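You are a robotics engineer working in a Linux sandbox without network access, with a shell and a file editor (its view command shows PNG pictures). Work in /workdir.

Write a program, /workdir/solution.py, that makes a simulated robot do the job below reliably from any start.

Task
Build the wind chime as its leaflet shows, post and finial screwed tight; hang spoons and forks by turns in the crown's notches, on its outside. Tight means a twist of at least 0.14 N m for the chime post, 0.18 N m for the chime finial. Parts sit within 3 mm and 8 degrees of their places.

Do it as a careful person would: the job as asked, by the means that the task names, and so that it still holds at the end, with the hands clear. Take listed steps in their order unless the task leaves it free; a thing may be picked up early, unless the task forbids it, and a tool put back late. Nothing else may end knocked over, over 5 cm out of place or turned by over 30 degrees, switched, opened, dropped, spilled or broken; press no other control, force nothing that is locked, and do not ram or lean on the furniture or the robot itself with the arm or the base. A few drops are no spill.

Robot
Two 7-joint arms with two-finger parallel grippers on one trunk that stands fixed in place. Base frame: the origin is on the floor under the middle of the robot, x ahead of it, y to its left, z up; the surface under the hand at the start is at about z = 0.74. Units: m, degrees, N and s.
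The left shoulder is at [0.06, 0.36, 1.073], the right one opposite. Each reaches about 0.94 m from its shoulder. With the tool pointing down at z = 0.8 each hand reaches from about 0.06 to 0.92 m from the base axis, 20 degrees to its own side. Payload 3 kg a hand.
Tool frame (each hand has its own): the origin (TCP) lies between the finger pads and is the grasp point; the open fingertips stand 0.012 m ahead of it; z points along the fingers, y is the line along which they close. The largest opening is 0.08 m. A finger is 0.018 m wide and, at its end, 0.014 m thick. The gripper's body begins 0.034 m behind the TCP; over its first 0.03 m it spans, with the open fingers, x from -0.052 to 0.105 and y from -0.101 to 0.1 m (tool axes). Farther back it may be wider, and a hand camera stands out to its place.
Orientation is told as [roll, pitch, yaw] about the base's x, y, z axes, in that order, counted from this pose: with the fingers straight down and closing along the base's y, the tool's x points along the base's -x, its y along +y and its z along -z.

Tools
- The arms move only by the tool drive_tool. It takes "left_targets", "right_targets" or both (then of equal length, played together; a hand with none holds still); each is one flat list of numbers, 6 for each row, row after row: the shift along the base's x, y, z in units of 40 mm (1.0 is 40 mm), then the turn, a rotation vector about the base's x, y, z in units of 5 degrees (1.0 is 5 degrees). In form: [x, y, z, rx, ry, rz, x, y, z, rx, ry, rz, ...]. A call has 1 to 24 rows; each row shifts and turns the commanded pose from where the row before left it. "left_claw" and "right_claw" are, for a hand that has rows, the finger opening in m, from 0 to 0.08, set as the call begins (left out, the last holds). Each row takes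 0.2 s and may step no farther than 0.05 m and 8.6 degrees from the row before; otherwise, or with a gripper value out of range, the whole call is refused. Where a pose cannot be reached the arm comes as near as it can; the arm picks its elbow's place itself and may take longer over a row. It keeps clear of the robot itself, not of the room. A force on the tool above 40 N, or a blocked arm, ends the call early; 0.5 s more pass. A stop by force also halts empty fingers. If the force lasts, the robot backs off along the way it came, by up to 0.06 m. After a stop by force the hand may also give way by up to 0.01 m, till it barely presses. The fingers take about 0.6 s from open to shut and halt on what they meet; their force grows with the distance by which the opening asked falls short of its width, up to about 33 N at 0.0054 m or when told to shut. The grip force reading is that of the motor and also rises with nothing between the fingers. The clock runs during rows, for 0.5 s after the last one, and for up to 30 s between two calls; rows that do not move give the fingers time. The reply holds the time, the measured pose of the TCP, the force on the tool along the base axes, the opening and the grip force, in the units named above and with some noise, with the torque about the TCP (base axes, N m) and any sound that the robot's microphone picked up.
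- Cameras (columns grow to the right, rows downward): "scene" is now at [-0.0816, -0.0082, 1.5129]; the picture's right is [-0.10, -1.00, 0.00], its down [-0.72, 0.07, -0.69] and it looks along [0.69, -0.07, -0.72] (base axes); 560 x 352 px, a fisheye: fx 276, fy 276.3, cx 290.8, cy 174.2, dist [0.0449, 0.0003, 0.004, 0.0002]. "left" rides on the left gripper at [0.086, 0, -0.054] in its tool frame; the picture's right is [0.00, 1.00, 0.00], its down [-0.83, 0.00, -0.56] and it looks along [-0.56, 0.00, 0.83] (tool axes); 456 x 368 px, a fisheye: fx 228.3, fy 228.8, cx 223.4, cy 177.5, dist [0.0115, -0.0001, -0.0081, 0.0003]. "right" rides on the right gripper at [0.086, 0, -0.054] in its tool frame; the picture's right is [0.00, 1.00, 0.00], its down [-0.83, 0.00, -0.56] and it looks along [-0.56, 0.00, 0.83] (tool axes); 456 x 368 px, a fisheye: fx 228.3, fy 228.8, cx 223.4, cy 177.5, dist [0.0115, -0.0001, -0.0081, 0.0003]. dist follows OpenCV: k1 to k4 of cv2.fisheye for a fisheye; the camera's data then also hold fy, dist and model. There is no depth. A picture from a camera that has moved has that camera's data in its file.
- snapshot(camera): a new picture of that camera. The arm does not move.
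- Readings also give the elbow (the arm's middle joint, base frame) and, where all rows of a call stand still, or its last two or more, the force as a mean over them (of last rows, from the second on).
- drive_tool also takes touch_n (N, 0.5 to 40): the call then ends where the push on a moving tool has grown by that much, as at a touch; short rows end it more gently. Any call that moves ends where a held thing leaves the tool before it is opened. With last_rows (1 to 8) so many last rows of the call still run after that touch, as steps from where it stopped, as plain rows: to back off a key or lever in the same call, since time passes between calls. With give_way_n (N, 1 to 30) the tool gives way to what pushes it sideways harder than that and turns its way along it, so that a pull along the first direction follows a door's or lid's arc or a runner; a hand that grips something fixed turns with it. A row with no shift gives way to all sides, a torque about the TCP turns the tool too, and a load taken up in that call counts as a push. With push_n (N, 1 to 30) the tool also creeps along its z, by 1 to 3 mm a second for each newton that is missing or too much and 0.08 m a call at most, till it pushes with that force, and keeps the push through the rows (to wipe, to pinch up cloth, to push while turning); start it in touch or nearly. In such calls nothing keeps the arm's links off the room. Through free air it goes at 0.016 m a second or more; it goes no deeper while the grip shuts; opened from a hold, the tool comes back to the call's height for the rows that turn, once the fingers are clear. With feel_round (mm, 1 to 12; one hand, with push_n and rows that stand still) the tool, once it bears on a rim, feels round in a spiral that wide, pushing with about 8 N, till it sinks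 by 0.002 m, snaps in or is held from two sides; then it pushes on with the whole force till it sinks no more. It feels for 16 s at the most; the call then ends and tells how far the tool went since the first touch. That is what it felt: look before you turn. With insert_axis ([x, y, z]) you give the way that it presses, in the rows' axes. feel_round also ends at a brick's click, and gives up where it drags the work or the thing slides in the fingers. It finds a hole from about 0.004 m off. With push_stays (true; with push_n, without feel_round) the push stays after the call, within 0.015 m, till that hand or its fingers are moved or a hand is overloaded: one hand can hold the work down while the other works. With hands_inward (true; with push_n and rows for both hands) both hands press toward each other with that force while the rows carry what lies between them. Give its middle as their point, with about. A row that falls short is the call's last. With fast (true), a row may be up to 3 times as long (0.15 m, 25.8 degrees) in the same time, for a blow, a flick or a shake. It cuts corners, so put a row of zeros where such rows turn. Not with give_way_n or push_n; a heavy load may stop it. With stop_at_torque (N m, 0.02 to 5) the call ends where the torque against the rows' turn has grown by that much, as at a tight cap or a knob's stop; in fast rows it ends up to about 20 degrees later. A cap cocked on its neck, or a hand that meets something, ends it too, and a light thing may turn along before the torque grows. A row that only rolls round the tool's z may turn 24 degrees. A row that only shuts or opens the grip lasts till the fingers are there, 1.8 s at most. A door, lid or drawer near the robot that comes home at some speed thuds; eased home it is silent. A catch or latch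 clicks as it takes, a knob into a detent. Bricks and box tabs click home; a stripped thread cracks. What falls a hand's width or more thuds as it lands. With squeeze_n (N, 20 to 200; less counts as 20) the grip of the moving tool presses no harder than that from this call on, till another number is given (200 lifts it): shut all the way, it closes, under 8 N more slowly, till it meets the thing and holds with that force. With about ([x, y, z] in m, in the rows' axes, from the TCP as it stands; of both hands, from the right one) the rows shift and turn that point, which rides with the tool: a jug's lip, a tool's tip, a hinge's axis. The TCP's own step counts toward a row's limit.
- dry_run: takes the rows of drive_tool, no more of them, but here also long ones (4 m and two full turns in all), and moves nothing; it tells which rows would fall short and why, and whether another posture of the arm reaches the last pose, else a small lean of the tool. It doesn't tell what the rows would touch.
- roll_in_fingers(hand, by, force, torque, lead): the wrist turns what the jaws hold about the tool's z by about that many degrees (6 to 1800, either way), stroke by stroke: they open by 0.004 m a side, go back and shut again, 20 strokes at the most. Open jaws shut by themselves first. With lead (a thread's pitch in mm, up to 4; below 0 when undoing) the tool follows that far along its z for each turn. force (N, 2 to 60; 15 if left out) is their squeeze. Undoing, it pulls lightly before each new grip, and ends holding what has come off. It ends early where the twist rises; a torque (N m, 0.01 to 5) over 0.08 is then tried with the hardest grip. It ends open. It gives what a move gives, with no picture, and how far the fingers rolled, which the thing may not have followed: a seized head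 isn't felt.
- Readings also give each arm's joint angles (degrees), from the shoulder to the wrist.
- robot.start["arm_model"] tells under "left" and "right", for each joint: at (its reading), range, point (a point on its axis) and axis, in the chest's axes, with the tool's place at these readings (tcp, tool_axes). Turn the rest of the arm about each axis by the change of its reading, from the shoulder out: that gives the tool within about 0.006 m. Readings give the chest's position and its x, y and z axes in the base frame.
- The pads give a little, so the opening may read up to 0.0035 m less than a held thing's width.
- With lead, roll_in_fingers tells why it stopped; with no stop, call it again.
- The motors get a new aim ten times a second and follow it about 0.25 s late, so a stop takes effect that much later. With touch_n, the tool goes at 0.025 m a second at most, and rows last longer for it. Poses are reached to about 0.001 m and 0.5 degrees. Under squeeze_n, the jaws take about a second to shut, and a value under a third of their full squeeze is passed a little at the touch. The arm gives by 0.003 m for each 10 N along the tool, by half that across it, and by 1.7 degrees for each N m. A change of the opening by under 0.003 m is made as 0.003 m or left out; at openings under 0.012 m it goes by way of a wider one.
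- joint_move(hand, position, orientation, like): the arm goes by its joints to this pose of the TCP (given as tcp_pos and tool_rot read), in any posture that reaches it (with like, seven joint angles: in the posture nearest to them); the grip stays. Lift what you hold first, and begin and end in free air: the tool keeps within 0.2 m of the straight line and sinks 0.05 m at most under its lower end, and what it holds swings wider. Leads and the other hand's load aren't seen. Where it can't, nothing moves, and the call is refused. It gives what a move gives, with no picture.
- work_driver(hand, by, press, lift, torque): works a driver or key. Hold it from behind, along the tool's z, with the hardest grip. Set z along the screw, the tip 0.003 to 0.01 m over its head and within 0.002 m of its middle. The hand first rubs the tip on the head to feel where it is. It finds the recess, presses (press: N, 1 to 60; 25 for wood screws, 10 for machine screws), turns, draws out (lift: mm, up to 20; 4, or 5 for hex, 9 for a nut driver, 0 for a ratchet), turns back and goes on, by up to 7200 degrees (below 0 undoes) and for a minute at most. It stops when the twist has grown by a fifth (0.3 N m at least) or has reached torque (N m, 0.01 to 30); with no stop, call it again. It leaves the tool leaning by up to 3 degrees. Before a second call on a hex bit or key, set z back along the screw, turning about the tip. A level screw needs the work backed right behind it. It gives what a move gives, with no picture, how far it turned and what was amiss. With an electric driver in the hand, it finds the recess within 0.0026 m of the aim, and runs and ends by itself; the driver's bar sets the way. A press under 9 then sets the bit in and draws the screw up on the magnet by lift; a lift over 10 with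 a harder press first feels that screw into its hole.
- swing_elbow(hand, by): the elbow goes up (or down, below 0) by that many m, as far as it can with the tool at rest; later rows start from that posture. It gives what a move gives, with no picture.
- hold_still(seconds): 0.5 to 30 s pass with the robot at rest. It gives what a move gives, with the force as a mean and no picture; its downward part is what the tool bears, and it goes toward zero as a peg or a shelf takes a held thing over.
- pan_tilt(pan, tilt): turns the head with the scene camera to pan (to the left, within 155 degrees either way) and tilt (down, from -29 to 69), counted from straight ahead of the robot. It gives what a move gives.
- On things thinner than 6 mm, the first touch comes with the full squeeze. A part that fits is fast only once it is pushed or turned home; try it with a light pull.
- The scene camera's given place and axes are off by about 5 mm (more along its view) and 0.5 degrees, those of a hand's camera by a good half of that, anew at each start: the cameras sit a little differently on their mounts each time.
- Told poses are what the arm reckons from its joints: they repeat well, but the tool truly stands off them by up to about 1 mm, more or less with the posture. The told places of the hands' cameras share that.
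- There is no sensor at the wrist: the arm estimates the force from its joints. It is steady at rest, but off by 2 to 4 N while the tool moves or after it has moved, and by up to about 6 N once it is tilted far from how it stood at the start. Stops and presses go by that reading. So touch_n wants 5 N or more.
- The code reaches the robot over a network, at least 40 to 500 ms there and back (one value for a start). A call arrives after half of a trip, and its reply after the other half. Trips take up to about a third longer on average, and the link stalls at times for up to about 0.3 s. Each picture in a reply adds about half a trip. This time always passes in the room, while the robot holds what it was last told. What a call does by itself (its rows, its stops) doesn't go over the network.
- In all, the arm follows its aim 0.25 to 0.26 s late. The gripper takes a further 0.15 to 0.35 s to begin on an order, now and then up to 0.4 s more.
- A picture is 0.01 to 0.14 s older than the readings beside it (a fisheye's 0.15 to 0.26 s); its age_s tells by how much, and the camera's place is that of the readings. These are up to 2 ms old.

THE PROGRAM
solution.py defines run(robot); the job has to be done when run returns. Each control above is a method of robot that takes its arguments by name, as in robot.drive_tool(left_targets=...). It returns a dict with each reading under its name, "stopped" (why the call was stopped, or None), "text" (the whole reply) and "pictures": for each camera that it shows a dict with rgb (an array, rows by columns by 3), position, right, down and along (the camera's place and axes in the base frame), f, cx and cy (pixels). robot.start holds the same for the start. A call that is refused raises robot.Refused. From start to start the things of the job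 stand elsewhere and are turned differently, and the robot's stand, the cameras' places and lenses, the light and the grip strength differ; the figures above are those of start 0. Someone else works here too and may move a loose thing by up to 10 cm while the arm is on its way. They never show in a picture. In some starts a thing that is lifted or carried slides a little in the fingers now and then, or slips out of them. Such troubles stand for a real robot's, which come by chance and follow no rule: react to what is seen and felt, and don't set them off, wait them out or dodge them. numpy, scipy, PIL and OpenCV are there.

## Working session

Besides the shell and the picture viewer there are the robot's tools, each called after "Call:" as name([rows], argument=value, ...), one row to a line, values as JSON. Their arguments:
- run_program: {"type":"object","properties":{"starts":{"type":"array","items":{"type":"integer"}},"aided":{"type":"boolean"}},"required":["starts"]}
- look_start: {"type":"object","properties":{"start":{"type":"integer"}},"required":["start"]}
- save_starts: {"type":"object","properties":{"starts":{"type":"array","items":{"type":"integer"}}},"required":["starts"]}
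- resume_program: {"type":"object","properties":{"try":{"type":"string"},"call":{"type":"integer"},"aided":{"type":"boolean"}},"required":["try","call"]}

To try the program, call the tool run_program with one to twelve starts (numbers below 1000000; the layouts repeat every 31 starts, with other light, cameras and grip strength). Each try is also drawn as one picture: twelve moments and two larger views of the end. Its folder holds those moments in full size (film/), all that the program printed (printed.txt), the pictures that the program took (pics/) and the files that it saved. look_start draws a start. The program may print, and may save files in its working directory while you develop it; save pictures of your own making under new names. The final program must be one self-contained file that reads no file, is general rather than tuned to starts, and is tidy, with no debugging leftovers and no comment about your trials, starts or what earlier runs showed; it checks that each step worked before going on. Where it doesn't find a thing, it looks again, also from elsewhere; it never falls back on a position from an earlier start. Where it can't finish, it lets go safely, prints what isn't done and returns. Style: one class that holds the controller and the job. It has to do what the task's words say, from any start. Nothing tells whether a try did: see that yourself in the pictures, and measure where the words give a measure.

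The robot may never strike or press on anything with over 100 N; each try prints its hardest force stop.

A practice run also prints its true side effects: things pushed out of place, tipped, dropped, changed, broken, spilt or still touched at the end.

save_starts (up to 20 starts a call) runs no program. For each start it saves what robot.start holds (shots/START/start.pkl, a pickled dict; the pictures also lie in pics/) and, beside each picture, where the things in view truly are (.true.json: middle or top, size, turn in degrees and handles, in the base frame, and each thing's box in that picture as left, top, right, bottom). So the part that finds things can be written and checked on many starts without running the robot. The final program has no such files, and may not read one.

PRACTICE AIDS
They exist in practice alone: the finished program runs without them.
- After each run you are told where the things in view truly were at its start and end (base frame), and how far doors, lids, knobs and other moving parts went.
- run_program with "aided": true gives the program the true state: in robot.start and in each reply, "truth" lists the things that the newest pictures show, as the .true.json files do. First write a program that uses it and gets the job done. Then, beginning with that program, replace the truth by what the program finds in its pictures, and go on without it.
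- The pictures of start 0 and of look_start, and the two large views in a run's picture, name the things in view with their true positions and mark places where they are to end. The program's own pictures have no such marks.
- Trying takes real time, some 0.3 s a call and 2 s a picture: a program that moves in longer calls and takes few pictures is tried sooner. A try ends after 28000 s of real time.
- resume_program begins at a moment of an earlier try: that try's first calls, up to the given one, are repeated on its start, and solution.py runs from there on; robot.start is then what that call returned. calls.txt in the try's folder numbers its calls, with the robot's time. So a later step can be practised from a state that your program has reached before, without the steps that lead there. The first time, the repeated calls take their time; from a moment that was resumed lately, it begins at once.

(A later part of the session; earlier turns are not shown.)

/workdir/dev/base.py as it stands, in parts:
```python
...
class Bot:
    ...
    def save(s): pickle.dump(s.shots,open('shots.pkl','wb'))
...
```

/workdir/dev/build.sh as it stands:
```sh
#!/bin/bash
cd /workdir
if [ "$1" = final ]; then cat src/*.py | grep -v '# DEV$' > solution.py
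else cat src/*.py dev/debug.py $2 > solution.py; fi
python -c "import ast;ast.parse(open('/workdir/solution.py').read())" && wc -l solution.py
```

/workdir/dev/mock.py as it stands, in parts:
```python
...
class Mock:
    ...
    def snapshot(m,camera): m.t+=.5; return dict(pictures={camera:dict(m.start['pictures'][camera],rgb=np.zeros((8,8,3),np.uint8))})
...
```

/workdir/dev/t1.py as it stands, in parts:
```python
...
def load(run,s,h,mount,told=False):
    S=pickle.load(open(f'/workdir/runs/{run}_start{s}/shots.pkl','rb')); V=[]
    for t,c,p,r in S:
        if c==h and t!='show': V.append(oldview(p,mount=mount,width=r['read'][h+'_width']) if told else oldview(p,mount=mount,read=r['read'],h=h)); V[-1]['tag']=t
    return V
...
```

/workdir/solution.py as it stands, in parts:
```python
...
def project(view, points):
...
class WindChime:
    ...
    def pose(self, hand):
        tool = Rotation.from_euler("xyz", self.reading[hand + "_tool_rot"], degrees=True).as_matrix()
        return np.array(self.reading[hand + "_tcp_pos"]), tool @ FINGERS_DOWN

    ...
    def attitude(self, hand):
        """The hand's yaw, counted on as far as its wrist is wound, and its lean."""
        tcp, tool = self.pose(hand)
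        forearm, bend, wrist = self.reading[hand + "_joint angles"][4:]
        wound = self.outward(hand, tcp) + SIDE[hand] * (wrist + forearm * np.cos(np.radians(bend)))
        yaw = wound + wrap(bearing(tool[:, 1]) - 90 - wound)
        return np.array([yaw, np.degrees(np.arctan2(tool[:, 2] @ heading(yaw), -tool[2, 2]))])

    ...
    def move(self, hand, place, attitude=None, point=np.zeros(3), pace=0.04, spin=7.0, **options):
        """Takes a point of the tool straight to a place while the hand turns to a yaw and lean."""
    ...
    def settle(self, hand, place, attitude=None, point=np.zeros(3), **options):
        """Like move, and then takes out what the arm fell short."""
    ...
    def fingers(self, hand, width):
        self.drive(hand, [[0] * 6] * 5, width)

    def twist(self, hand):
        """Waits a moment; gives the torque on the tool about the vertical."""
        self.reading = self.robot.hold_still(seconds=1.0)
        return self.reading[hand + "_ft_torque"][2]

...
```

Call:
run_program(starts=[105,106,107,108,109,110,111,112,113,114])

```text
start 105: the program ran to its end; ended at 1869 s after 994 calls; force stops 0; side effects: none; picture: runs/051_start105/film.png
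truly, at the start (base frame, m): chime foot middle [0.705, 0.035, 0.757], turned -13.0 degrees; clapper disc middle [0.597, 0.433, 0.753], turned -5.0 degrees; copper tube middle [0.775, 0.365, 0.783], turned -90.0 degrees; chime bead middle [0.691, 0.45, 0.75], turned 49.0 degrees; copper crown middle [0.8, 0.24, 0.757], turned -90.0 degrees; chime bead middle [0.567, 0.207, 0.75], turned -154.0 degrees; chime dome middle [0.642, 0.231, 0.761], turned 79.0 degrees; chime spoon middle [0.592, -0.148, 0.831], turned -66.0 degrees; chime fork middle [0.677, -0.14, 0.831], turned -66.0 degrees; chime spoon middle [0.615, -0.197, 0.831], turned -66.0 degrees; chime fork middle [0.699, -0.189, 0.831], turned -66.0 degrees; chime spoon middle [0.637, -0.246, 0.831], turned -66.0 degrees; chime fork middle [0.721, -0.239, 0.831], turned -66.0 degrees; chime spoon middle [0.659, -0.295, 0.831], turned -66.0 degrees; chime fork middle [0.744, -0.288, 0.831], turned -66.0 degrees; chime post middle [0.845, 0.365, 0.864], turned -90.0 degrees
truly, at the end (base frame, m): chime foot middle [0.597, 0.047, 0.757], turned -55.0 degrees; clapper disc middle [0.597, 0.047, 0.82], turned -173.0 degrees; copper tube middle [0.597, 0.047, 0.863], turned 178.0 degrees; chime bead middle [0.597, 0.048, 0.908], turned -47.0 degrees; copper crown middle [0.597, 0.047, 0.927], turned -99.0 degrees; chime bead middle [0.597, 0.047, 0.946], turned -90.0 degrees; chime dome middle [0.598, 0.047, 0.969], turned 59.0 degrees; chime spoon middle [0.529, 0.058, 0.884], turned -99.0 degrees; chime fork middle [0.556, 0.104, 0.884], turned -143.0 degrees; chime spoon middle [0.586, -0.021, 0.884], turned -9.0 degrees; chime fork middle [0.541, 0.006, 0.884], turned -54.0 degrees; chime spoon middle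 [0.667, 0.037, 0.884], turned 82.0 degrees; chime fork middle [0.639, -0.009, 0.884], turned 37.0 degrees; chime spoon middle [0.608, 0.116, 0.884], turned 172.0 degrees; chime fork middle [0.654, 0.089, 0.884], turned 127.0 degrees; chime post middle [0.597, 0.047, 0.878], turned -169.0 degrees

start 106: the program ran to its end; ended at 1856 s after 966 calls; force stops 0; side effects: none; picture: runs/051_start106/film.png
truly, at the start (base frame, m): chime foot middle [0.819, 0.028, 0.757], turned -3.0 degrees; clapper disc middle [0.585, 0.427, 0.753], turned 60.0 degrees; copper tube middle [0.775, 0.365, 0.783], turned -90.0 degrees; chime bead middle [0.699, 0.327, 0.758], turned -49.0 degrees; copper crown middle [0.8, 0.24, 0.757], turned -90.0 degrees; chime bead middle [0.718, 0.462, 0.75], turned -161.0 degrees; chime dome middle [0.67, 0.215, 0.761], turned -90.0 degrees; chime spoon middle [0.63, -0.141, 0.831], turned -76.0 degrees; chime fork middle [0.714, -0.15, 0.831], turned -76.0 degrees; chime spoon middle [0.643, -0.194, 0.831], turned -76.0 degrees; chime fork middle [0.727, -0.202, 0.831], turned -76.0 degrees; chime spoon middle [0.655, -0.246, 0.831], turned -76.0 degrees; chime fork middle [0.74, -0.255, 0.831], turned -76.0 degrees; chime spoon middle [0.668, -0.299, 0.831], turned -76.0 degrees; chime fork middle [0.752, -0.307, 0.831], turned -76.0 degrees; chime post middle [0.845, 0.365, 0.864], turned -90.0 degrees
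truly, at the end (base frame, m): chime foot middle [0.595, 0.056, 0.757], turned -68.0 degrees; clapper disc middle [0.595, 0.056, 0.82], turned 8.0 degrees; copper tube middle [0.595, 0.056, 0.863], turned -162.0 degrees; chime bead middle [0.594, 0.056, 0.946], turned -75.0 degrees; copper crown middle [0.595, 0.056, 0.927], turned -99.0 degrees; chime bead middle [0.595, 0.056, 0.908], turned 140.0 degrees; chime dome middle [0.595, 0.056, 0.969], turned 172.0 degrees; chime spoon middle [0.526, 0.067, 0.884], turned -100.0 degrees; chime fork middle [0.553, 0.112, 0.884], turned -145.0 degrees; chime spoon middle [0.584, -0.013, 0.884], turned -9.0 degrees; chime fork middle [0.538, 0.014, 0.884], turned -55.0 degrees; chime spoon middle [0.664, 0.045, 0.884], turned 81.0 degrees; chime fork middle [0.636, -0.002, 0.884], turned 36.0 degrees; chime spoon middle [0.605, 0.124, 0.884], turned 170.0 degrees; chime fork middle [0.652, 0.096, 0.884], turned 126.0 degrees; chime post middle [0.595, 0.056, 0.878], turned -178.0 degrees

start 107: the program ran to its end; ended at 1829 s after 908 calls; force stops 0; side effects: none; picture: runs/051_start107/film.png
truly, at the start (base frame, m): chime foot middle [0.79, -0.039, 0.757], turned -53.0 degrees; clapper disc middle [0.672, 0.359, 0.756], turned 123.0 degrees; copper tube middle [0.82, 0.325, 0.783], turned -90.0 degrees; chime bead middle [0.736, 0.234, 0.758], turned 164.0 degrees; copper crown middle [0.844, 0.2, 0.757], turned -90.0 degrees; chime bead middle [0.639, 0.2, 0.758], turned -157.0 degrees; chime dome middle [0.714, 0.175, 0.761], turned -90.0 degrees; chime spoon middle [0.744, -0.204, 0.831], turned -83.0 degrees; chime fork middle [0.827, -0.222, 0.831], turned -83.0 degrees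; chime spoon middle [0.75, -0.257, 0.831], turned -83.0 degrees; chime fork middle [0.833, -0.276, 0.831], turned -83.0 degrees; chime spoon middle [0.756, -0.311, 0.831], turned -83.0 degrees; chime fork middle [0.839, -0.33, 0.831], turned -83.0 degrees; chime spoon middle [0.763, -0.365, 0.831], turned -83.0 degrees; chime fork middle [0.845, -0.383, 0.831], turned -83.0 degrees; chime post middle [0.89, 0.324, 0.864], turned -90.0 degrees
truly, at the end (base frame, m): chime foot middle [0.647, -0.031, 0.757], turned -107.0 degrees; clapper disc middle [0.647, -0.03, 0.82], turned 4.0 degrees; copper tube middle [0.647, -0.031, 0.863], turned -176.0 degrees; chime bead middle [0.647, -0.031, 0.946], turned 89.0 degrees; copper crown middle [0.647, -0.031, 0.927], turned -102.0 degrees; chime bead middle [0.647, -0.031, 0.908], turned 164.0 degrees; chime dome middle [0.647, -0.031, 0.969], turned -110.0 degrees; chime spoon middle [0.609, 0.028, 0.884], turned -147.0 degrees; chime fork middle [0.662, 0.038, 0.884], turned 166.0 degrees; chime spoon middle [0.589, -0.069, 0.884], turned -58.0 degrees; chime fork middle [0.578, -0.017, 0.884], turned -106.0 degrees; chime spoon middle [0.684, -0.089, 0.884], turned 30.0 degrees; chime fork middle [0.632, -0.1, 0.884], turned -13.0 degrees; chime spoon middle [0.706, 0.007, 0.884], turned 120.0 degrees; chime fork middle [0.715, -0.045, 0.884], turned 77.0 degrees; chime post middle [0.647, -0.031, 0.878], turned -166.0 degrees
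Trouble: the finial could not be grasped
Trouble: the finial could not be grasped

start 108: the program ran to its end; ended at 1799 s after 898 calls; force stops 0; side effects: none; picture: runs/051_start108/film.png
truly, at the start (base frame, m): chime foot middle [0.748, -0.039, 0.757], turned -99.0 degrees; clapper disc middle [0.586, 0.338, 0.756], turned 179.0 degrees; copper tube middle [0.771, 0.308, 0.783], turned -89.0 degrees; chime bead middle [0.693, 0.313, 0.758], turned 97.0 degrees; copper crown middle [0.797, 0.183, 0.757], turned -89.0 degrees; chime bead middle [0.579, 0.265, 0.758], turned 130.0 degrees; chime dome middle [0.674, 0.212, 0.761], turned -158.0 degrees; chime spoon middle [0.678, -0.187, 0.831], turned -113.0 degrees; chime fork middle [0.741, -0.244, 0.831], turned -113.0 degrees; chime spoon middle [0.657, -0.237, 0.831], turned -113.0 degrees; chime fork middle [0.72, -0.294, 0.831], turned -113.0 degrees; chime spoon middle [0.636, -0.287, 0.831], turned -113.0 degrees; chime fork middle [0.699, -0.344, 0.831], turned -113.0 degrees; chime spoon middle [0.615, -0.337, 0.831], turned -113.0 degrees; chime fork middle [0.678, -0.394, 0.831], turned -113.0 degrees; chime post middle [0.841, 0.309, 0.864], turned -89.0 degrees
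truly, at the end (base frame, m): chime foot middle [0.61, 0.02, 0.757], turned -130.0 degrees; clapper disc middle [0.61, 0.021, 0.82], turned 51.0 degrees; copper tube middle [0.61, 0.02, 0.863], turned -176.0 degrees; chime bead middle [0.61, 0.02, 0.946], turned 138.0 degrees; copper crown middle [0.61, 0.02, 0.927], turned -100.0 degrees; chime bead middle [0.61, 0.02, 0.908], turned 167.0 degrees; chime dome middle [0.61, 0.021, 0.969], turned 168.0 degrees; chime spoon middle [0.542, 0.032, 0.884], turned -101.0 degrees; chime fork middle [0.57, 0.078, 0.884], turned -147.0 degrees; chime spoon middle [0.597, -0.049, 0.884], turned -14.0 degrees; chime fork middle [0.553, -0.02, 0.884], turned -56.0 degrees; chime spoon middle [0.68, 0.007, 0.884], turned 78.0 degrees; chime fork middle [0.65, -0.038, 0.884], turned 34.0 degrees; chime spoon middle [0.622, 0.088, 0.884], turned 168.0 degrees; chime fork middle [0.668, 0.059, 0.884], turned 123.0 degrees; chime post middle [0.61, 0.02, 0.878], turned -146.0 degrees

start 109: the program ran to its end; ended at 1725 s after 891 calls; force stops 0; side effects: none; picture: runs/051_start109/film.png
truly, at the start (base frame, m): chime foot middle [0.758, -0.068, 0.757], turned -77.0 degrees; clapper disc middle [0.64, 0.245, 0.756], turned -90.0 degrees; copper tube middle [0.775, 0.265, 0.783], turned -90.0 degrees; chime bead middle [0.568, 0.306, 0.75], turned -124.0 degrees; copper crown middle [0.8, 0.14, 0.757], turned -90.0 degrees; chime bead middle [0.717, 0.359, 0.75], turned -32.0 degrees; chime dome middle [0.659, 0.128, 0.761], turned -123.0 degrees; chime spoon middle [0.656, -0.261, 0.831], turned -90.0 degrees; chime fork middle [0.736, -0.289, 0.831], turned -90.0 degrees; chime spoon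 middle [0.656, -0.315, 0.831], turned -90.0 degrees; chime fork middle [0.737, -0.343, 0.831], turned -90.0 degrees; chime spoon middle [0.657, -0.369, 0.831], turned -90.0 degrees; chime fork middle [0.737, -0.397, 0.831], turned -90.0 degrees; chime spoon middle [0.657, -0.423, 0.831], turned -90.0 degrees; chime fork middle [0.737, -0.451, 0.831], turned -90.0 degrees; chime post middle [0.845, 0.265, 0.864], turned -90.0 degrees
truly, at the end (base frame, m): chime foot middle [0.608, -0.033, 0.757], turned -75.0 degrees; clapper disc middle [0.608, -0.034, 0.82], turned -179.0 degrees; copper tube middle [0.608, -0.034, 0.863], turned -166.0 degrees; chime bead middle [0.609, -0.033, 0.946], turned -136.0 degrees; copper crown middle [0.609, -0.034, 0.927], turned -104.0 degrees; chime bead middle [0.609, -0.033, 0.908], turned -28.0 degrees; chime dome middle [0.608, -0.033, 0.969], turned 166.0 degrees; chime spoon middle [0.541, -0.017, 0.884], turned -104.0 degrees; chime fork middle [0.571, 0.026, 0.884], turned -150.0 degrees; chime spoon middle [0.592, -0.102, 0.884], turned -14.0 degrees; chime fork middle [0.549, -0.069, 0.884], turned -59.0 degrees; chime spoon middle [0.676, -0.05, 0.884], turned 76.0 degrees; chime fork middle [0.645, -0.094, 0.884], turned 28.0 degrees; chime spoon middle [0.625, 0.033, 0.884], turned 166.0 degrees; chime fork middle [0.668, 0.004, 0.884], turned 119.0 degrees; chime post middle [0.608, -0.033, 0.878], turned -120.0 degrees

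start 110: the program ran to its end; ended at 2177 s after 930 calls; force stops 0; side effects: none; picture: runs/051_start110/film.png
truly, at the start (base frame, m): chime foot middle [0.783, -0.143, 0.757], turned 177.0 degrees; clapper disc middle [0.64, 0.195, 0.756], turned -90.0 degrees; copper tube middle [0.775, 0.215, 0.783], turned -90.0 degrees; chime bead middle [0.69, 0.304, 0.75], turned 152.0 degrees; copper crown middle [0.8, 0.09, 0.757], turned -90.0 degrees; chime bead middle [0.635, 0.124, 0.758], turned 12.0 degrees; chime dome middle [0.67, 0.065, 0.761], turned -90.0 degrees; chime spoon middle [0.749, -0.281, 0.831], turned -114.0 degrees; chime fork middle [0.811, -0.339, 0.831], turned -114.0 degrees; chime spoon middle [0.727, -0.33, 0.831], turned -114.0 degrees; chime fork middle [0.789, -0.389, 0.831], turned -114.0 degrees; chime spoon middle [0.705, -0.38, 0.831], turned -114.0 degrees; chime fork middle [0.767, -0.438, 0.831], turned -114.0 degrees; chime spoon middle [0.683, -0.429, 0.831], turned -114.0 degrees; chime fork middle [0.744, -0.487, 0.831], turned -114.0 degrees; chime post middle [0.845, 0.215, 0.864], turned -90.0 degrees
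truly, at the end (base frame, m): chime foot middle [0.607, -0.085, 0.757], turned 146.0 degrees; clapper disc middle [0.607, -0.085, 0.82], turned 178.0 degrees; copper tube middle [0.608, -0.086, 0.863], turned 178.0 degrees; chime bead middle [0.608, -0.086, 0.908], turned 168.0 degrees; copper crown middle [0.607, -0.086, 0.927], turned -108.0 degrees; chime bead middle [0.607, -0.085, 0.946], turned -7.0 degrees; chime dome middle [0.607, -0.085, 0.969], turned -56.0 degrees; chime spoon middle [0.576, -0.023, 0.884], turned -153.0 degrees; chime fork middle [0.63, -0.019, 0.884], turned 162.0 degrees; chime spoon middle [0.546, -0.117, 0.884], turned -62.0 degrees; chime fork middle [0.54, -0.065, 0.884], turned -108.0 degrees; chime spoon middle [0.638, -0.146, 0.884], turned 26.0 degrees; chime fork middle [0.586, -0.152, 0.884], turned -19.0 degrees; chime spoon middle [0.671, -0.054, 0.884], turned 117.0 degrees; chime fork middle [0.674, -0.107, 0.884], turned 73.0 degrees; chime post middle [0.607, -0.085, 0.878], turned -134.0 degrees
Trouble: the spoon 3 slipped out of the fingers

start 111: the program ran to its end; ended at 1863 s after 923 calls; force stops 0; side effects: none; picture: runs/051_start111/film.png
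truly, at the start (base frame, m): chime foot middle [0.837, 0.034, 0.757], turned 157.0 degrees; clapper disc middle [0.717, 0.474, 0.748], turned 70.0 degrees; copper tube middle [0.775, 0.365, 0.783], turned -90.0 degrees; chime bead middle [0.629, 0.309, 0.758], turned 27.0 degrees; copper crown middle [0.8, 0.24, 0.757], turned -90.0 degrees; chime bead middle [0.533, 0.363, 0.75], turned 39.0 degrees; chime dome middle [0.67, 0.215, 0.761], turned -90.0 degrees; chime spoon middle [0.713, -0.134, 0.831], turned -102.0 degrees; chime fork middle [0.785, -0.178, 0.831], turned -102.0 degrees; chime spoon middle [0.701, -0.186, 0.831], turned -102.0 degrees; chime fork middle [0.774, -0.231, 0.831], turned -102.0 degrees; chime spoon middle [0.69, -0.239, 0.831], turned -102.0 degrees; chime fork middle [0.762, -0.284, 0.831], turned -102.0 degrees; chime spoon middle [0.678, -0.292, 0.831], turned -102.0 degrees; chime fork middle [0.751, -0.336, 0.831], turned -102.0 degrees; chime post middle [0.845, 0.365, 0.864], turned -90.0 degrees
truly, at the end (base frame, m): chime foot middle [0.597, 0.045, 0.757], turned 104.0 degrees; clapper disc middle [0.598, 0.045, 0.82], turned -44.0 degrees; copper tube middle [0.598, 0.045, 0.863], turned 164.0 degrees; chime bead middle [0.597, 0.045, 0.946], turned -4.0 degrees; copper crown middle [0.598, 0.045, 0.927], turned -105.0 degrees; chime bead middle [0.597, 0.045, 0.908], turned 1.0 degrees; chime dome middle [0.597, 0.045, 0.969], turned -151.0 degrees; chime spoon middle [0.53, 0.063, 0.884], turned -104.0 degrees; chime fork middle [0.563, 0.104, 0.884], turned -149.0 degrees; chime spoon middle [0.579, -0.023, 0.884], turned -14.0 degrees; chime fork middle [0.537, 0.01, 0.884], turned -60.0 degrees; chime spoon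 middle [0.666, 0.026, 0.884], turned 75.0 degrees; chime fork middle [0.631, -0.015, 0.884], turned 30.0 degrees; chime spoon middle [0.615, 0.111, 0.884], turned 164.0 degrees; chime fork middle [0.659, 0.079, 0.884], turned 120.0 degrees; chime post middle [0.597, 0.045, 0.878], turned 173.0 degrees

start 112: the program ran to its end; ended at 1646 s after 766 calls; force stops 0; side effects: none; picture: runs/051_start112/film.png
truly, at the start (base frame, m): chime foot middle [0.747, -0.058, 0.757], turned -17.0 degrees; clapper disc middle [0.653, 0.247, 0.756], turned 94.0 degrees; copper tube middle [0.825, 0.265, 0.783], turned -90.0 degrees; chime bead middle [0.634, 0.34, 0.75], turned -108.0 degrees; copper crown middle [0.85, 0.14, 0.757], turned -90.0 degrees; chime bead middle [0.704, 0.354, 0.75], turned 124.0 degrees; chime dome middle [0.72, 0.115, 0.761], turned -90.0 degrees; chime spoon middle [0.793, -0.241, 0.831], turned -97.0 degrees; chime fork middle [0.869, -0.279, 0.831], turned -97.0 degrees; chime spoon middle [0.787, -0.295, 0.831], turned -97.0 degrees; chime fork middle [0.862, -0.333, 0.831], turned -97.0 degrees; chime spoon middle [0.78, -0.349, 0.831], turned -97.0 degrees; chime fork middle [0.856, -0.386, 0.831], turned -97.0 degrees; chime spoon middle [0.773, -0.402, 0.831], turned -97.0 degrees; chime fork middle [0.849, -0.44, 0.831], turned -97.0 degrees; chime post middle [0.895, 0.265, 0.864], turned -90.0 degrees
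truly, at the end (base frame, m): chime foot middle [0.649, -0.053, 0.757], turned -75.0 degrees; clapper disc middle [0.649, -0.052, 0.82], turned 3.0 degrees; copper tube middle [0.649, -0.052, 0.863], turned -177.0 degrees; chime bead middle [0.649, -0.053, 0.946], turned -91.0 degrees; copper crown middle [0.649, -0.053, 0.927], turned -103.0 degrees; chime bead middle [0.65, -0.053, 0.908], turned 170.0 degrees; chime dome middle [0.65, -0.053, 0.969], turned -148.0 degrees; chime spoon middle [0.613, 0.006, 0.884], turned -148.0 degrees; chime fork middle [0.666, 0.015, 0.884], turned 167.0 degrees; chime spoon middle [0.591, -0.09, 0.884], turned -58.0 degrees; chime fork middle [0.581, -0.037, 0.884], turned -103.0 degrees; chime spoon middle [0.686, -0.112, 0.884], turned 32.0 degrees; chime fork middle [0.634, -0.121, 0.884], turned -13.0 degrees; chime spoon middle [0.709, -0.015, 0.884], turned 121.0 degrees; chime fork middle [0.718, -0.068, 0.884], turned 78.0 degrees; chime post middle [0.649, -0.053, 0.878], turned -161.0 degrees

start 113: the program ran to its end; ended at 2027 s after 954 calls; force stops 0; side effects: none; picture: runs/051_start113/film.png
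truly, at the start (base frame, m): chime foot middle [0.838, -0.066, 0.757], turned 5.0 degrees; clapper disc middle [0.571, 0.137, 0.755], turned 27.0 degrees; copper tube middle [0.775, 0.265, 0.783], turned -90.0 degrees; chime bead middle [0.721, 0.285, 0.758], turned -62.0 degrees; copper crown middle [0.8, 0.14, 0.757], turned -90.0 degrees; chime bead middle [0.635, 0.353, 0.75], turned 54.0 degrees; chime dome middle [0.706, 0.36, 0.753], turned 163.0 degrees; chime spoon middle [0.626, -0.209, 0.831], turned -80.0 degrees; chime fork middle [0.71, -0.223, 0.831], turned -80.0 degrees; chime spoon middle [0.635, -0.263, 0.831], turned -80.0 degrees; chime fork middle [0.719, -0.276, 0.831], turned -80.0 degrees; chime spoon middle [0.645, -0.316, 0.831], turned -80.0 degrees; chime fork middle [0.728, -0.329, 0.831], turned -80.0 degrees; chime spoon middle [0.654, -0.369, 0.831], turned -80.0 degrees; chime fork middle [0.738, -0.383, 0.831], turned -80.0 degrees; chime post middle [0.845, 0.265, 0.864], turned -90.0 degrees
truly, at the end (base frame, m): chime foot middle [0.645, -0.021, 0.757], turned -19.0 degrees; clapper disc middle [0.645, -0.021, 0.82], turned 49.0 degrees; copper tube middle [0.644, -0.021, 0.863], turned -176.0 degrees; chime bead middle [0.644, -0.022, 0.908], turned -10.0 degrees; copper crown middle [0.644, -0.021, 0.927], turned -103.0 degrees; chime bead middle [0.644, -0.021, 0.946], turned -31.0 degrees; chime dome middle [0.644, -0.022, 0.969], turned 121.0 degrees; chime spoon middle [0.606, 0.039, 0.884], turned -148.0 degrees; chime fork middle [0.66, 0.048, 0.884], turned 166.0 degrees; chime spoon middle [0.586, -0.058, 0.884], turned -58.0 degrees; chime fork middle [0.576, -0.005, 0.884], turned -102.0 degrees; chime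 spoon middle [0.682, -0.081, 0.884], turned 30.0 degrees; chime fork middle [0.629, -0.09, 0.884], turned -10.0 degrees; chime spoon middle [0.704, 0.017, 0.884], turned 121.0 degrees; chime fork middle [0.713, -0.036, 0.884], turned 77.0 degrees; chime post middle [0.645, -0.021, 0.878], turned -152.0 degrees
Trouble: the disc slipped out of the fingers
Trouble: the fork 4 slipped out of the fingers

start 114: the program ran to its end; ended at 1719 s after 808 calls; force stops 0; side effects: none; picture: runs/051_start114/film.png
truly, at the start (base frame, m): chime foot middle [0.733, -0.013, 0.757], turned -10.0 degrees; clapper disc middle [0.595, 0.344, 0.756], turned -75.0 degrees; copper tube middle [0.766, 0.331, 0.783], turned -82.0 degrees; chime bead middle [0.681, 0.319, 0.758], turned -171.0 degrees; copper crown middle [0.809, 0.211, 0.757], turned -82.0 degrees; chime bead middle [0.63, 0.273, 0.758], turned 91.0 degrees; chime dome middle [0.666, 0.19, 0.761], turned -154.0 degrees; chime spoon middle [0.69, -0.144, 0.831], turned -91.0 degrees; chime fork middle [0.77, -0.173, 0.831], turned -91.0 degrees; chime spoon middle [0.689, -0.198, 0.831], turned -91.0 degrees; chime fork middle [0.769, -0.227, 0.831], turned -91.0 degrees; chime spoon middle [0.688, -0.252, 0.831], turned -91.0 degrees; chime fork middle [0.768, -0.281, 0.831], turned -91.0 degrees; chime spoon middle [0.688, -0.306, 0.831], turned -91.0 degrees; chime fork middle [0.767, -0.335, 0.831], turned -91.0 degrees; chime post middle [0.836, 0.341, 0.864], turned -82.0 degrees
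truly, at the end (base frame, m): chime foot middle [0.599, 0.014, 0.757], turned -46.0 degrees; clapper disc middle [0.6, 0.015, 0.82], turned -175.0 degrees; copper tube middle [0.6, 0.014, 0.863], turned -177.0 degrees; chime bead middle [0.599, 0.014, 0.908], turned 88.0 degrees; copper crown middle [0.599, 0.014, 0.927], turned -102.0 degrees; chime bead middle [0.599, 0.014, 0.946], turned 58.0 degrees; chime dome middle [0.599, 0.014, 0.969], turned 167.0 degrees; chime spoon middle [0.53, 0.028, 0.884], turned -101.0 degrees; chime fork middle [0.56, 0.073, 0.884], turned -146.0 degrees; chime spoon middle [0.585, -0.055, 0.884], turned -11.0 degrees; chime fork middle [0.54, -0.024, 0.884], turned -55.0 degrees; chime spoon middle [0.668, 0.001, 0.884], turned 78.0 degrees; chime fork middle [0.638, -0.045, 0.884], turned 33.0 degrees; chime spoon middle [0.614, 0.084, 0.884], turned 168.0 degrees; chime fork middle [0.658, 0.053, 0.884], turned 122.0 degrees; chime post middle [0.599, 0.014, 0.878], turned -145.0 degrees
```

```bash
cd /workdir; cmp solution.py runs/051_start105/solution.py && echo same
for s in 105 106 107 108 109 110 111 112 113 114; do echo -n "$s: "; awk '$4 ~ /hold|roll/ {printf "%s%s@%d ", substr($4,1,1), $1, $2}' runs/051_start$s/calls.txt; echo; done
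echo "twists in earlier logged tries:"; for f in runs/04[2-5]*/log.txt; do grep -a "^twist" $f | awk '{printf "%.2f ",$2} END{printf "| "}'; done
```

```text
same
105: r155@336 h172@376 h174@380 h178@390 h180@394 r719@1295 r720@1358 r721@1409 r730@1432 
106: r166@350 h183@392 h185@395 h191@408 h193@411 r662@1226 r663@1290 r664@1343 r671@1367 
107: r159@340 h177@381 h179@385 h184@396 h186@400 r598@1166 r599@1229 r600@1273 r610@1306 
108: r149@334 h163@371 h165@375 h172@388 h174@392 r587@1130 r588@1194 r589@1237 r595@1258 
109: r147@319 h164@358 h166@362 h170@372 h172@376 h179@389 h181@393 h188@406 h190@410 r552@1061 r553@1120 r554@1161 r560@1182 
110: r153@370 h170@414 h172@418 h179@432 h181@436 r476@1064 r477@1126 r478@1170 r485@1192 h581@1375 
111: r168@369 h183@408 h185@413 h189@424 h191@427 r620@1204 r621@1268 r622@1318 r630@1341 
112: r149@331 h166@371 h168@374 h175@388 h177@392 r460@967 r461@1029 r462@1082 r471@1107 
113: r168@367 h182@405 h184@408 h191@422 h193@426 h211@460 r565@1163 r566@1225 r567@1278 r574@1301 h843@1788 
114: r190@405 h204@443 h206@446 h213@460 h215@464 r501@1050 r502@1113 r503@1157 r510@1181 
twists in earlier logged tries:
0.18 0.21 | 0.19 0.35 | -0.02 0.05 0.17 | 0.07 0.06 0.17 | 0.21 0.15 | 0.16 0.13 -0.06 0.08 | 0.24 0.07 | 0.22 0.23 | 0.18 0.26 | 0.16 0.34 | 0.17 0.18 | 0.09 0.22 | 0.20 0.15 | 0.16 0.24 | 0.29 0.17 | 0.19 0.22 | 0.05 0.19 | 0.41 0.28 | -0.15 0.31 | 0.20 0.28 | 0.22 0.24 | -0.01 0.40 | 0.14 0.13 0.20 | 0.23 0.31 | 0.19 0.21 | 0.20 0.28 | 0.31 0.12 | 0.30 0.16 | 0.19 0.22 | 0.36 0.04 | 0.19 0.32 | 0.18 0.14 | | 0.17 0.38 | 0.40 0.08 | 0.14 0.04 0.25 | 
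```

```bash
cd /workdir; python - <<'E'
from PIL import Image, ImageDraw
import glob,json,os,numpy as np,sys
sys.path.insert(0,'/workdir')
import solution as S
feet={105:(.597,.047),106:(.595,.056),107:(.647,-.031),108:(.61,.02),109:(.608,-.033),110:(.607,-.085),111:(.597,.045),112:(.649,-.053),113:(.645,-.021),114:(.599,.014)}
o=Image.new('RGB',(5*260,2*260))
for i,(s,xy) in enumerate(feet.items()):
    fs=sorted(glob.glob('runs/051_start%d/pics/*_right.json'%s),key=lambda f:-int(os.path.basename(f).split('_')[0]))
    f=fs[0]; d=json.load(open(f))
    v=dict(d,eye=np.array(d['position']),axes=np.array([d['right'],d['down'],d['along']]))
    for f in fs[:12]:
        d=json.load(open(f)); v=dict(d,eye=np.array(d['position']),axes=np.array([d['right'],d['down'],d['along']]))
        p=S.project(v,np.array([*xy,.99]))
        if 55<p[0]<400 and 45<p[1]<320: break
    im=Image.open(f[:-4]+'png').crop((int(p[0]-50),int(p[1]-50),int(p[0]+50),int(p[1]+50))).resize((260,260),Image.BICUBIC)
    ImageDraw.Draw(im).text((3,3),'%d %s'%(s,os.path.basename(f)[:-5]),fill=(255,255,0))
    o.paste(im,(260*(i%5),260*(i//5)))
o.save('tmp/finials.png')
E
```

```text
(no output)
```

View /workdir/tmp/finials.png

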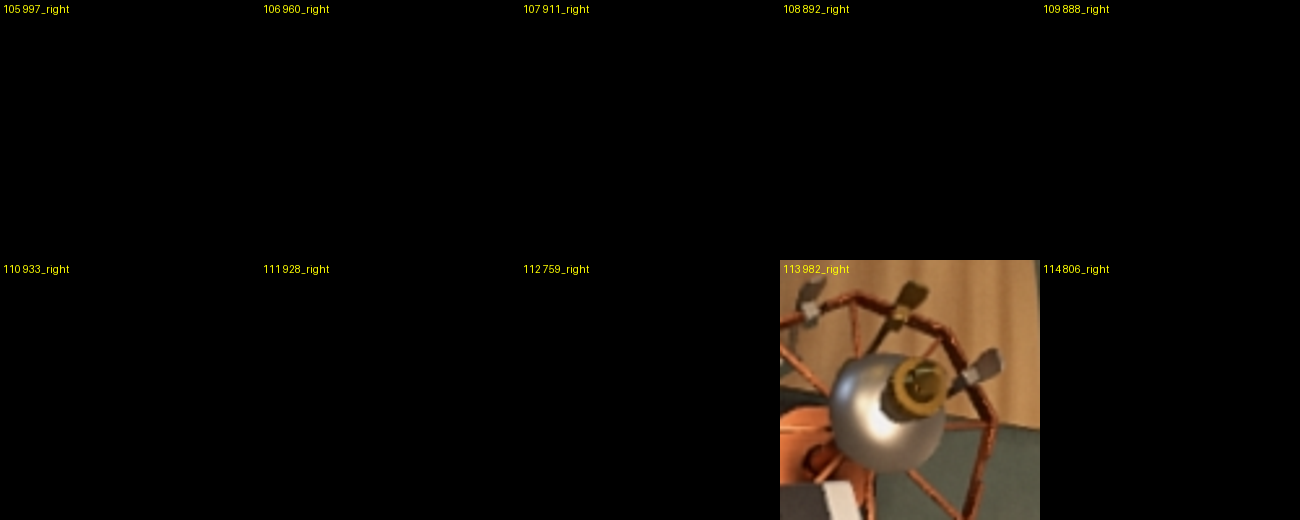

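```bash
cd /workdir; python - <<'E'
from PIL import Image, ImageDraw
import glob,json,os,numpy as np,sys
sys.path.insert(0,'/workdir')
import solution as S
feet={105:(.597,.047),106:(.595,.056),107:(.647,-.031),108:(.61,.02),109:(.608,-.033),110:(.607,-.085),111:(.597,.045),112:(.649,-.053),113:(.645,-.021),114:(.599,.014)}
o=Image.new('RGB',(5*260,2*260))
for i,(s,xy) in enumerate(feet.items()):
    fs=sorted(glob.glob('runs/051_start%d/pics/*_right.json'%s),key=lambda f:-int(os.path.basename(f).split('_')[0]))
    def view(f):
        d=json.load(open(f)); d['rgb']=np.array(Image.open(f[:-4]+'png'))
        v=dict(d,eye=np.array(d['position']),axes=np.array([d['right'],d['down'],d['along']]))
        return v,S.project(v,np.array([*xy,.995]))
    ok=[(f,*view(f)) for f in fs[:70]]
    ok=[(f,v,p) for f,v,p in ok if 30<p[0]<426 and 30<p[1]<300 and np.hypot(p[0]-v['cx'],p[1]-v['cy'])<205]
    if not ok: print(s,'none'); continue
    f,v,p=ok[0]
    im=Image.open(f[:-4]+'png').crop((int(p[0]-65),int(p[1]-65),int(p[0]+65),int(p[1]+65))).resize((260,260),Image.BICUBIC)
    ImageDraw.Draw(im).text((3,3),'%d %s of %s'%(s,os.path.basename(f)[:-5],os.path.basename(fs[0])[:-11]),fill=(255,255,0))
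    o.paste(im,(260*(i%5),260*(i//5)))
o2=Image.new('RGB',(1300,1040)); o2.paste(o,(0,0))
for i,s in enumerate(feet):
    im=Image.open(sorted(glob.glob('runs/051_start%d/film/*.png'%s))[-1])
    o2.paste(im.crop((250,110,410,270)).resize((260,260),Image.BICUBIC),(260*(i%5),520+260*(i//5)))
o2.save('tmp/finials2.png')
E
sed -n 158,196p runs/051_start109/calls.txt | awk '{printf "%s%s ",$1,substr($4,1,1)}'
```

```text
158d 159d 160d 161d 162d 163d 164h 165d 166h 167d 168d 169d 170h 171d 172h 173d 174d 175d 176d 177d 178d 179h 180d 181h 182d 183d 184d 185d 186d 187d 188h 189d 190h 191d 192s 193d 194d 195d 196d 
```

View /workdir/tmp/finials2.png

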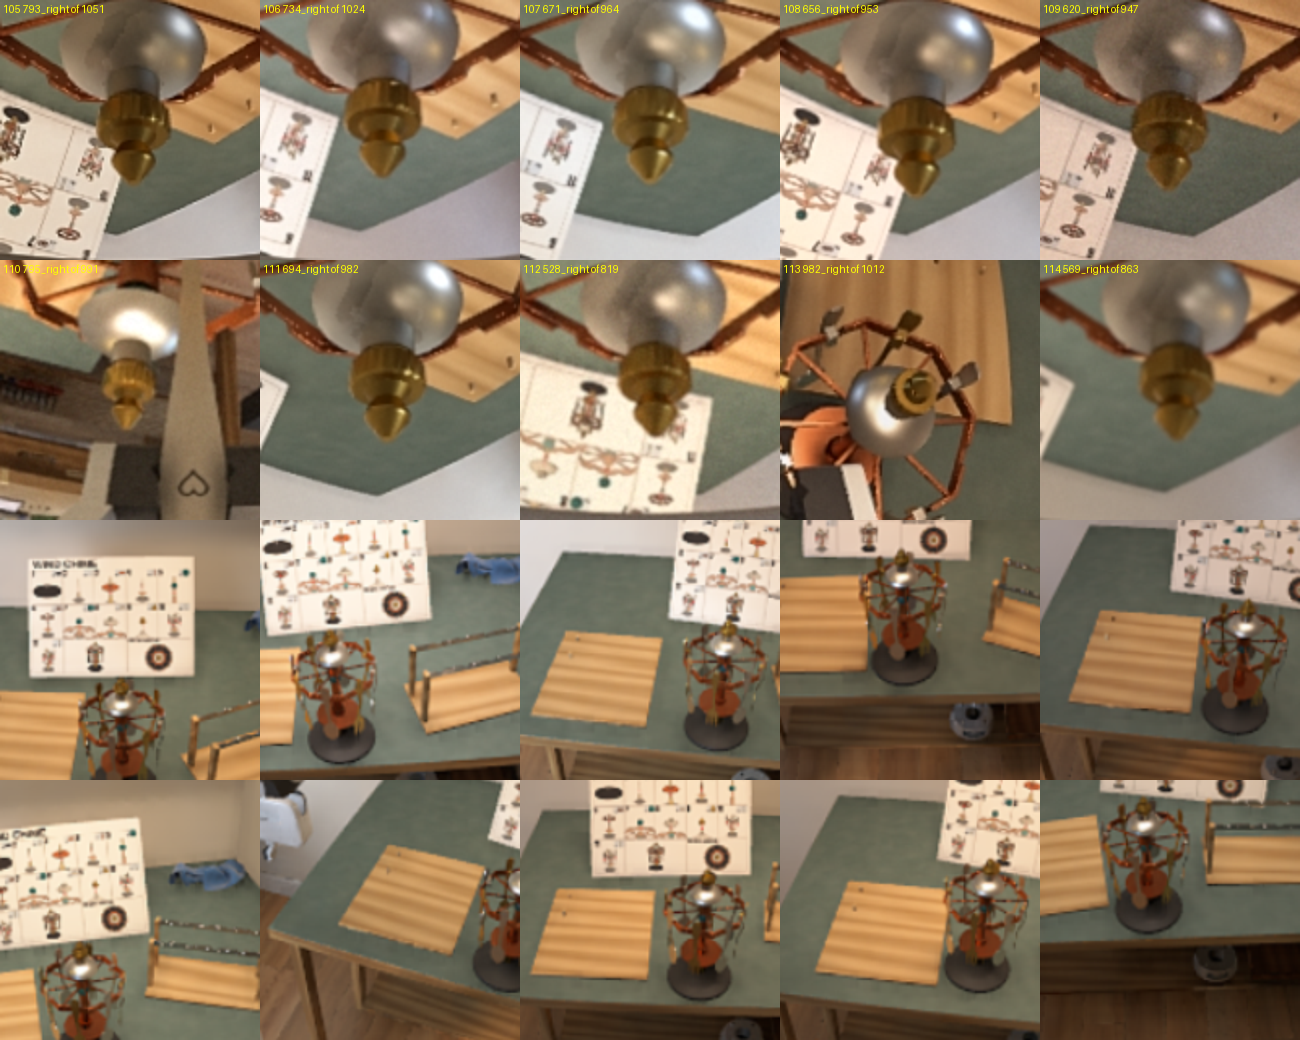

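```bash
cd /workdir; cp solution.py tmp/final_051.py; cat > tmp/probe.py <<'E'


def run(robot):
    c = WindChime.__new__(WindChime); c.robot = robot; c.reading = robot.start; c.held = {}; c.things = {}
    c.shoulder = {"left": np.array([0.06, 0.36, 1.073])}
    def truth():
        t = robot.snapshot(camera="left")["truth"]
        return [(x.get("name"), {k: v for k, v in x.items() if k.startswith(("turn", "middle"))}) for x in t if x.get("name") in ("chime foot", "chime post")]
    point = np.array([0, 0, 0.004]); tcp, tool = c.pose("left"); socket = tcp + tool @ point
    last, lean = c.attitude("left"); print(socket.round(4), last, lean, truth())
    for _ in range(3):
        c.settle("left", socket, (last + 40, lean), point, pace=0.005, touch_n=9)
        c.fingers("left", 0); before = c.twist("left")
        c.move("left", socket, (last, lean), point, spin=2); moving = c.reading["left_ft_torque"][2]
        loaded = c.twist("left"); c.fingers("left", 0.04); free = c.twist("left")
        print("gripped", before, "stroke end", moving, "loaded", loaded, "free", free, truth())
E
cat tmp/final_051.py tmp/probe.py > solution.py
```

```text
(no output)
```

Call:
resume_program(try="051_start109", call=190, aided=true)

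```text
start 109: the program ran to its end; ended at 466 s after 33 calls; force stops 0; side effects: none; picture: runs/052_start109/film.png
truly, at the start (base frame, m): chime foot middle [0.758, -0.068, 0.757], turned -77.0 degrees; clapper disc middle [0.64, 0.245, 0.756], turned -90.0 degrees; copper tube middle [0.775, 0.265, 0.783], turned -90.0 degrees; chime bead middle [0.568, 0.306, 0.75], turned -124.0 degrees; copper crown middle [0.8, 0.14, 0.757], turned -90.0 degrees; chime bead middle [0.717, 0.359, 0.75], turned -32.0 degrees; chime dome middle [0.659, 0.128, 0.761], turned -123.0 degrees; chime spoon middle [0.656, -0.261, 0.831], turned -90.0 degrees; chime fork middle [0.736, -0.289, 0.831], turned -90.0 degrees; chime spoon middle [0.656, -0.315, 0.831], turned -90.0 degrees; chime fork middle [0.737, -0.343, 0.831], turned -90.0 degrees; chime spoon middle [0.657, -0.369, 0.831], turned -90.0 degrees; chime fork middle [0.737, -0.397, 0.831], turned -90.0 degrees; chime spoon middle [0.657, -0.423, 0.831], turned -90.0 degrees; chime fork middle [0.737, -0.451, 0.831], turned -90.0 degrees; chime post middle [0.845, 0.265, 0.864], turned -90.0 degrees
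truly, at the end (base frame, m): chime foot middle [0.607, -0.033, 0.757], turned -77.0 degrees; clapper disc middle [0.64, 0.245, 0.756], turned -90.0 degrees; copper tube middle [0.775, 0.265, 0.783], turned -90.0 degrees; copper crown middle [0.8, 0.14, 0.757], turned -90.0 degrees; chime bead middle [0.717, 0.359, 0.75], turned -32.0 degrees; chime dome middle [0.659, 0.128, 0.761], turned -123.0 degrees; chime spoon middle [0.656, -0.261, 0.831], turned -90.0 degrees; chime fork middle [0.736, -0.289, 0.831], turned -90.0 degrees; chime spoon middle [0.656, -0.315, 0.831], turned -90.0 degrees; chime fork middle [0.737, -0.343, 0.831], turned -90.0 degrees; chime spoon middle [0.657, -0.369, 0.831], turned -90.0 degrees; chime fork middle [0.737, -0.397, 0.831], turned -90.0 degrees; chime spoon middle [0.657, -0.423, 0.831], turned -90.0 degrees; chime fork middle [0.737, -0.451, 0.831], turned -90.0 degrees; chime post middle [0.607, -0.033, 0.878], turned -123.0 degrees; chime finial middle [0.629, 0.371, 0.753], turned 82.0 degrees
[ 0.6082 -0.0317  0.7933] -180.5709586139214 -72.10100564090901 [('chime foot', {}), ('chime post', {})]
gripped -0.11 stroke end -0.03 loaded -0.07 free -0.15 [('chime foot', {}), ('chime post', {})]
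gripped -0.16 stroke end -0.12 loaded -0.14 free -0.14 [('chime foot', {}), ('chime post', {})]
gripped 0.11 stroke end -0.17 loaded -0.18 free -0.22 [('chime foot', {}), ('chime post', {})]
```

```bash
cd /workdir; cp tmp/final_051.py solution.py; python - <<'E'
import json,glob,os,numpy as np
fs=sorted(glob.glob('runs/051_start107/pics/*.json'),key=lambda f:int(os.path.basename(f).split('_')[0]))
o=[]
for f in fs:
    n=int(os.path.basename(f).split('_')[0]); d=json.load(open(f))
    if n<330: o.append('%d%s(%.2f,%.2f,%.2f)'%(n,os.path.basename(f).split('_')[1][0],*d['position']))
print(' '.join(o)); o=[]
for f in fs:
    n=int(os.path.basename(f).split('_')[0]); d=json.load(open(f))
    if 480<n<672: o.append('%d%s(%.2f,%.2f,%.2f)'%(n,os.path.basename(f).split('_')[1][0],*d['position']))
print(' '.join(o))
E
```

```text
0l(0.40,0.26,1.12) 0s(-0.08,0.01,1.52) 0r(0.54,-0.27,1.15) 13l(0.41,0.33,1.08) 16l(0.41,0.10,1.06) 20l(0.56,0.20,1.13) 23l(0.62,0.41,1.09) 25l(0.62,-0.03,1.09) 33r(0.39,-0.40,1.05) 36r(0.59,-0.36,1.12) 40r(0.40,-0.20,1.05) 44r(0.62,-0.45,1.09) 46r(0.62,-0.05,1.09) 54l(0.73,0.12,0.85) 57l(0.64,0.15,0.85) 59l(0.61,0.06,0.85) 63l(0.59,0.10,0.91) 65l(0.59,0.10,0.86) 68l(0.59,0.10,0.84) 92r(0.72,0.02,0.88) 95r(0.70,-0.08,0.88) 98r(0.79,-0.13,0.89) 103r(0.65,-0.10,0.88) 106r(0.76,-0.13,0.89) 108r(0.76,-0.13,0.85) 111r(0.76,-0.13,0.82) 122r(0.62,-0.12,0.89) 129l(0.67,0.05,0.88) 131l(0.57,0.02,0.88) 134l(0.58,-0.08,0.88) 138l(0.52,0.05,0.83) 145l(0.79,0.33,1.05) 147l(0.79,0.33,1.00) 149l(0.79,0.33,0.97) 161l(0.67,0.18,1.00) 164l(0.60,0.07,1.02) 166l(0.53,-0.02,1.02) 167l(0.53,-0.02,1.02) 201l(0.58,-0.09,0.91) 221l(0.55,-0.03,0.92) 226l(0.59,0.36,0.90) 228l(0.58,0.36,0.85) 230l(0.58,0.36,0.82) 241l(0.59,0.21,0.86) 244l(0.60,0.06,1.10) 247l(0.55,-0.03,1.10) 248l(0.55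,-0.03,1.10) 263l(0.53,0.05,1.08) 266l(0.73,0.33,0.94) 268l(0.73,0.33,0.90) 270l(0.73,0.33,0.87) 281l(0.66,0.19,0.90) 284l(0.60,0.06,1.14) 286l(0.54,-0.03,1.14) 287l(0.54,-0.03,1.14) 305l(0.53,0.04,1.08) 308l(0.55,0.19,0.89) 310l(0.55,0.19,0.85) 312l(0.55,0.19,0.82) 317l(0.57,0.21,0.85) 320l(0.61,0.06,1.09) 323l(0.54,-0.03,1.09) 324l(0.54,-0.03,1.09)
481l(0.63,0.20,0.95) 484l(0.61,0.06,1.10) 486l(0.55,-0.03,1.10) 487l(0.55,-0.03,1.10) 500l(0.53,0.04,1.08) 503l(0.79,0.48,0.85) 505l(0.70,0.47,0.85) 507l(0.72,0.37,0.85) 510l(0.75,0.41,0.93) 512l(0.75,0.41,0.89) 516l(0.61,0.35,1.05) 518l(0.60,0.47,1.06) 521l(0.79,0.48,0.85) 523l(0.70,0.47,0.85) 525l(0.72,0.37,0.85) 529l(0.75,0.41,0.93) 533l(0.61,0.34,1.05) 535l(0.60,0.47,1.05) 538l(0.79,0.48,0.85) 540l(0.70,0.46,0.85) 542l(0.72,0.37,0.85) 545l(0.75,0.41,0.93) 549l(0.61,0.35,1.05) 551l(0.60,0.46,1.05) 557l(0.79,0.48,0.85) 560l(0.70,0.47,0.85) 562l(0.72,0.37,0.85) 565l(0.75,0.41,0.93) 569l(0.61,0.35,1.05) 571l(0.60,0.47,1.05) 574l(0.79,0.49,0.85) 576l(0.70,0.47,0.85) 578l(0.72,0.37,0.85) 584l(0.75,0.41,0.93) 589l(0.61,0.35,1.05) 591l(0.60,0.47,1.05) 594l(0.79,0.48,0.85) 596l(0.70,0.47,0.85) 598l(0.72,0.37,0.85) 601l(0.61,0.35,1.05) 603l(0.60,0.47,1.05) 609l(0.79,0.48,0.85) 611l(0.70,0.46,0.85) 613l(0.72,0.37,0.85) 616l(0.75,0.41,0.93) 618l(0.75,0.41,0.89) 620l(0.75,0.41,0.86) 632l(0.67,0.25,0.77) 635l(0.68,0.08,1.01) 637l(0.57,0.06,1.01) 638l(0.57,0.06,1.01) 655l(0.72,-0.08,1.10) 671r(0.53,-0.10,1.08)
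```

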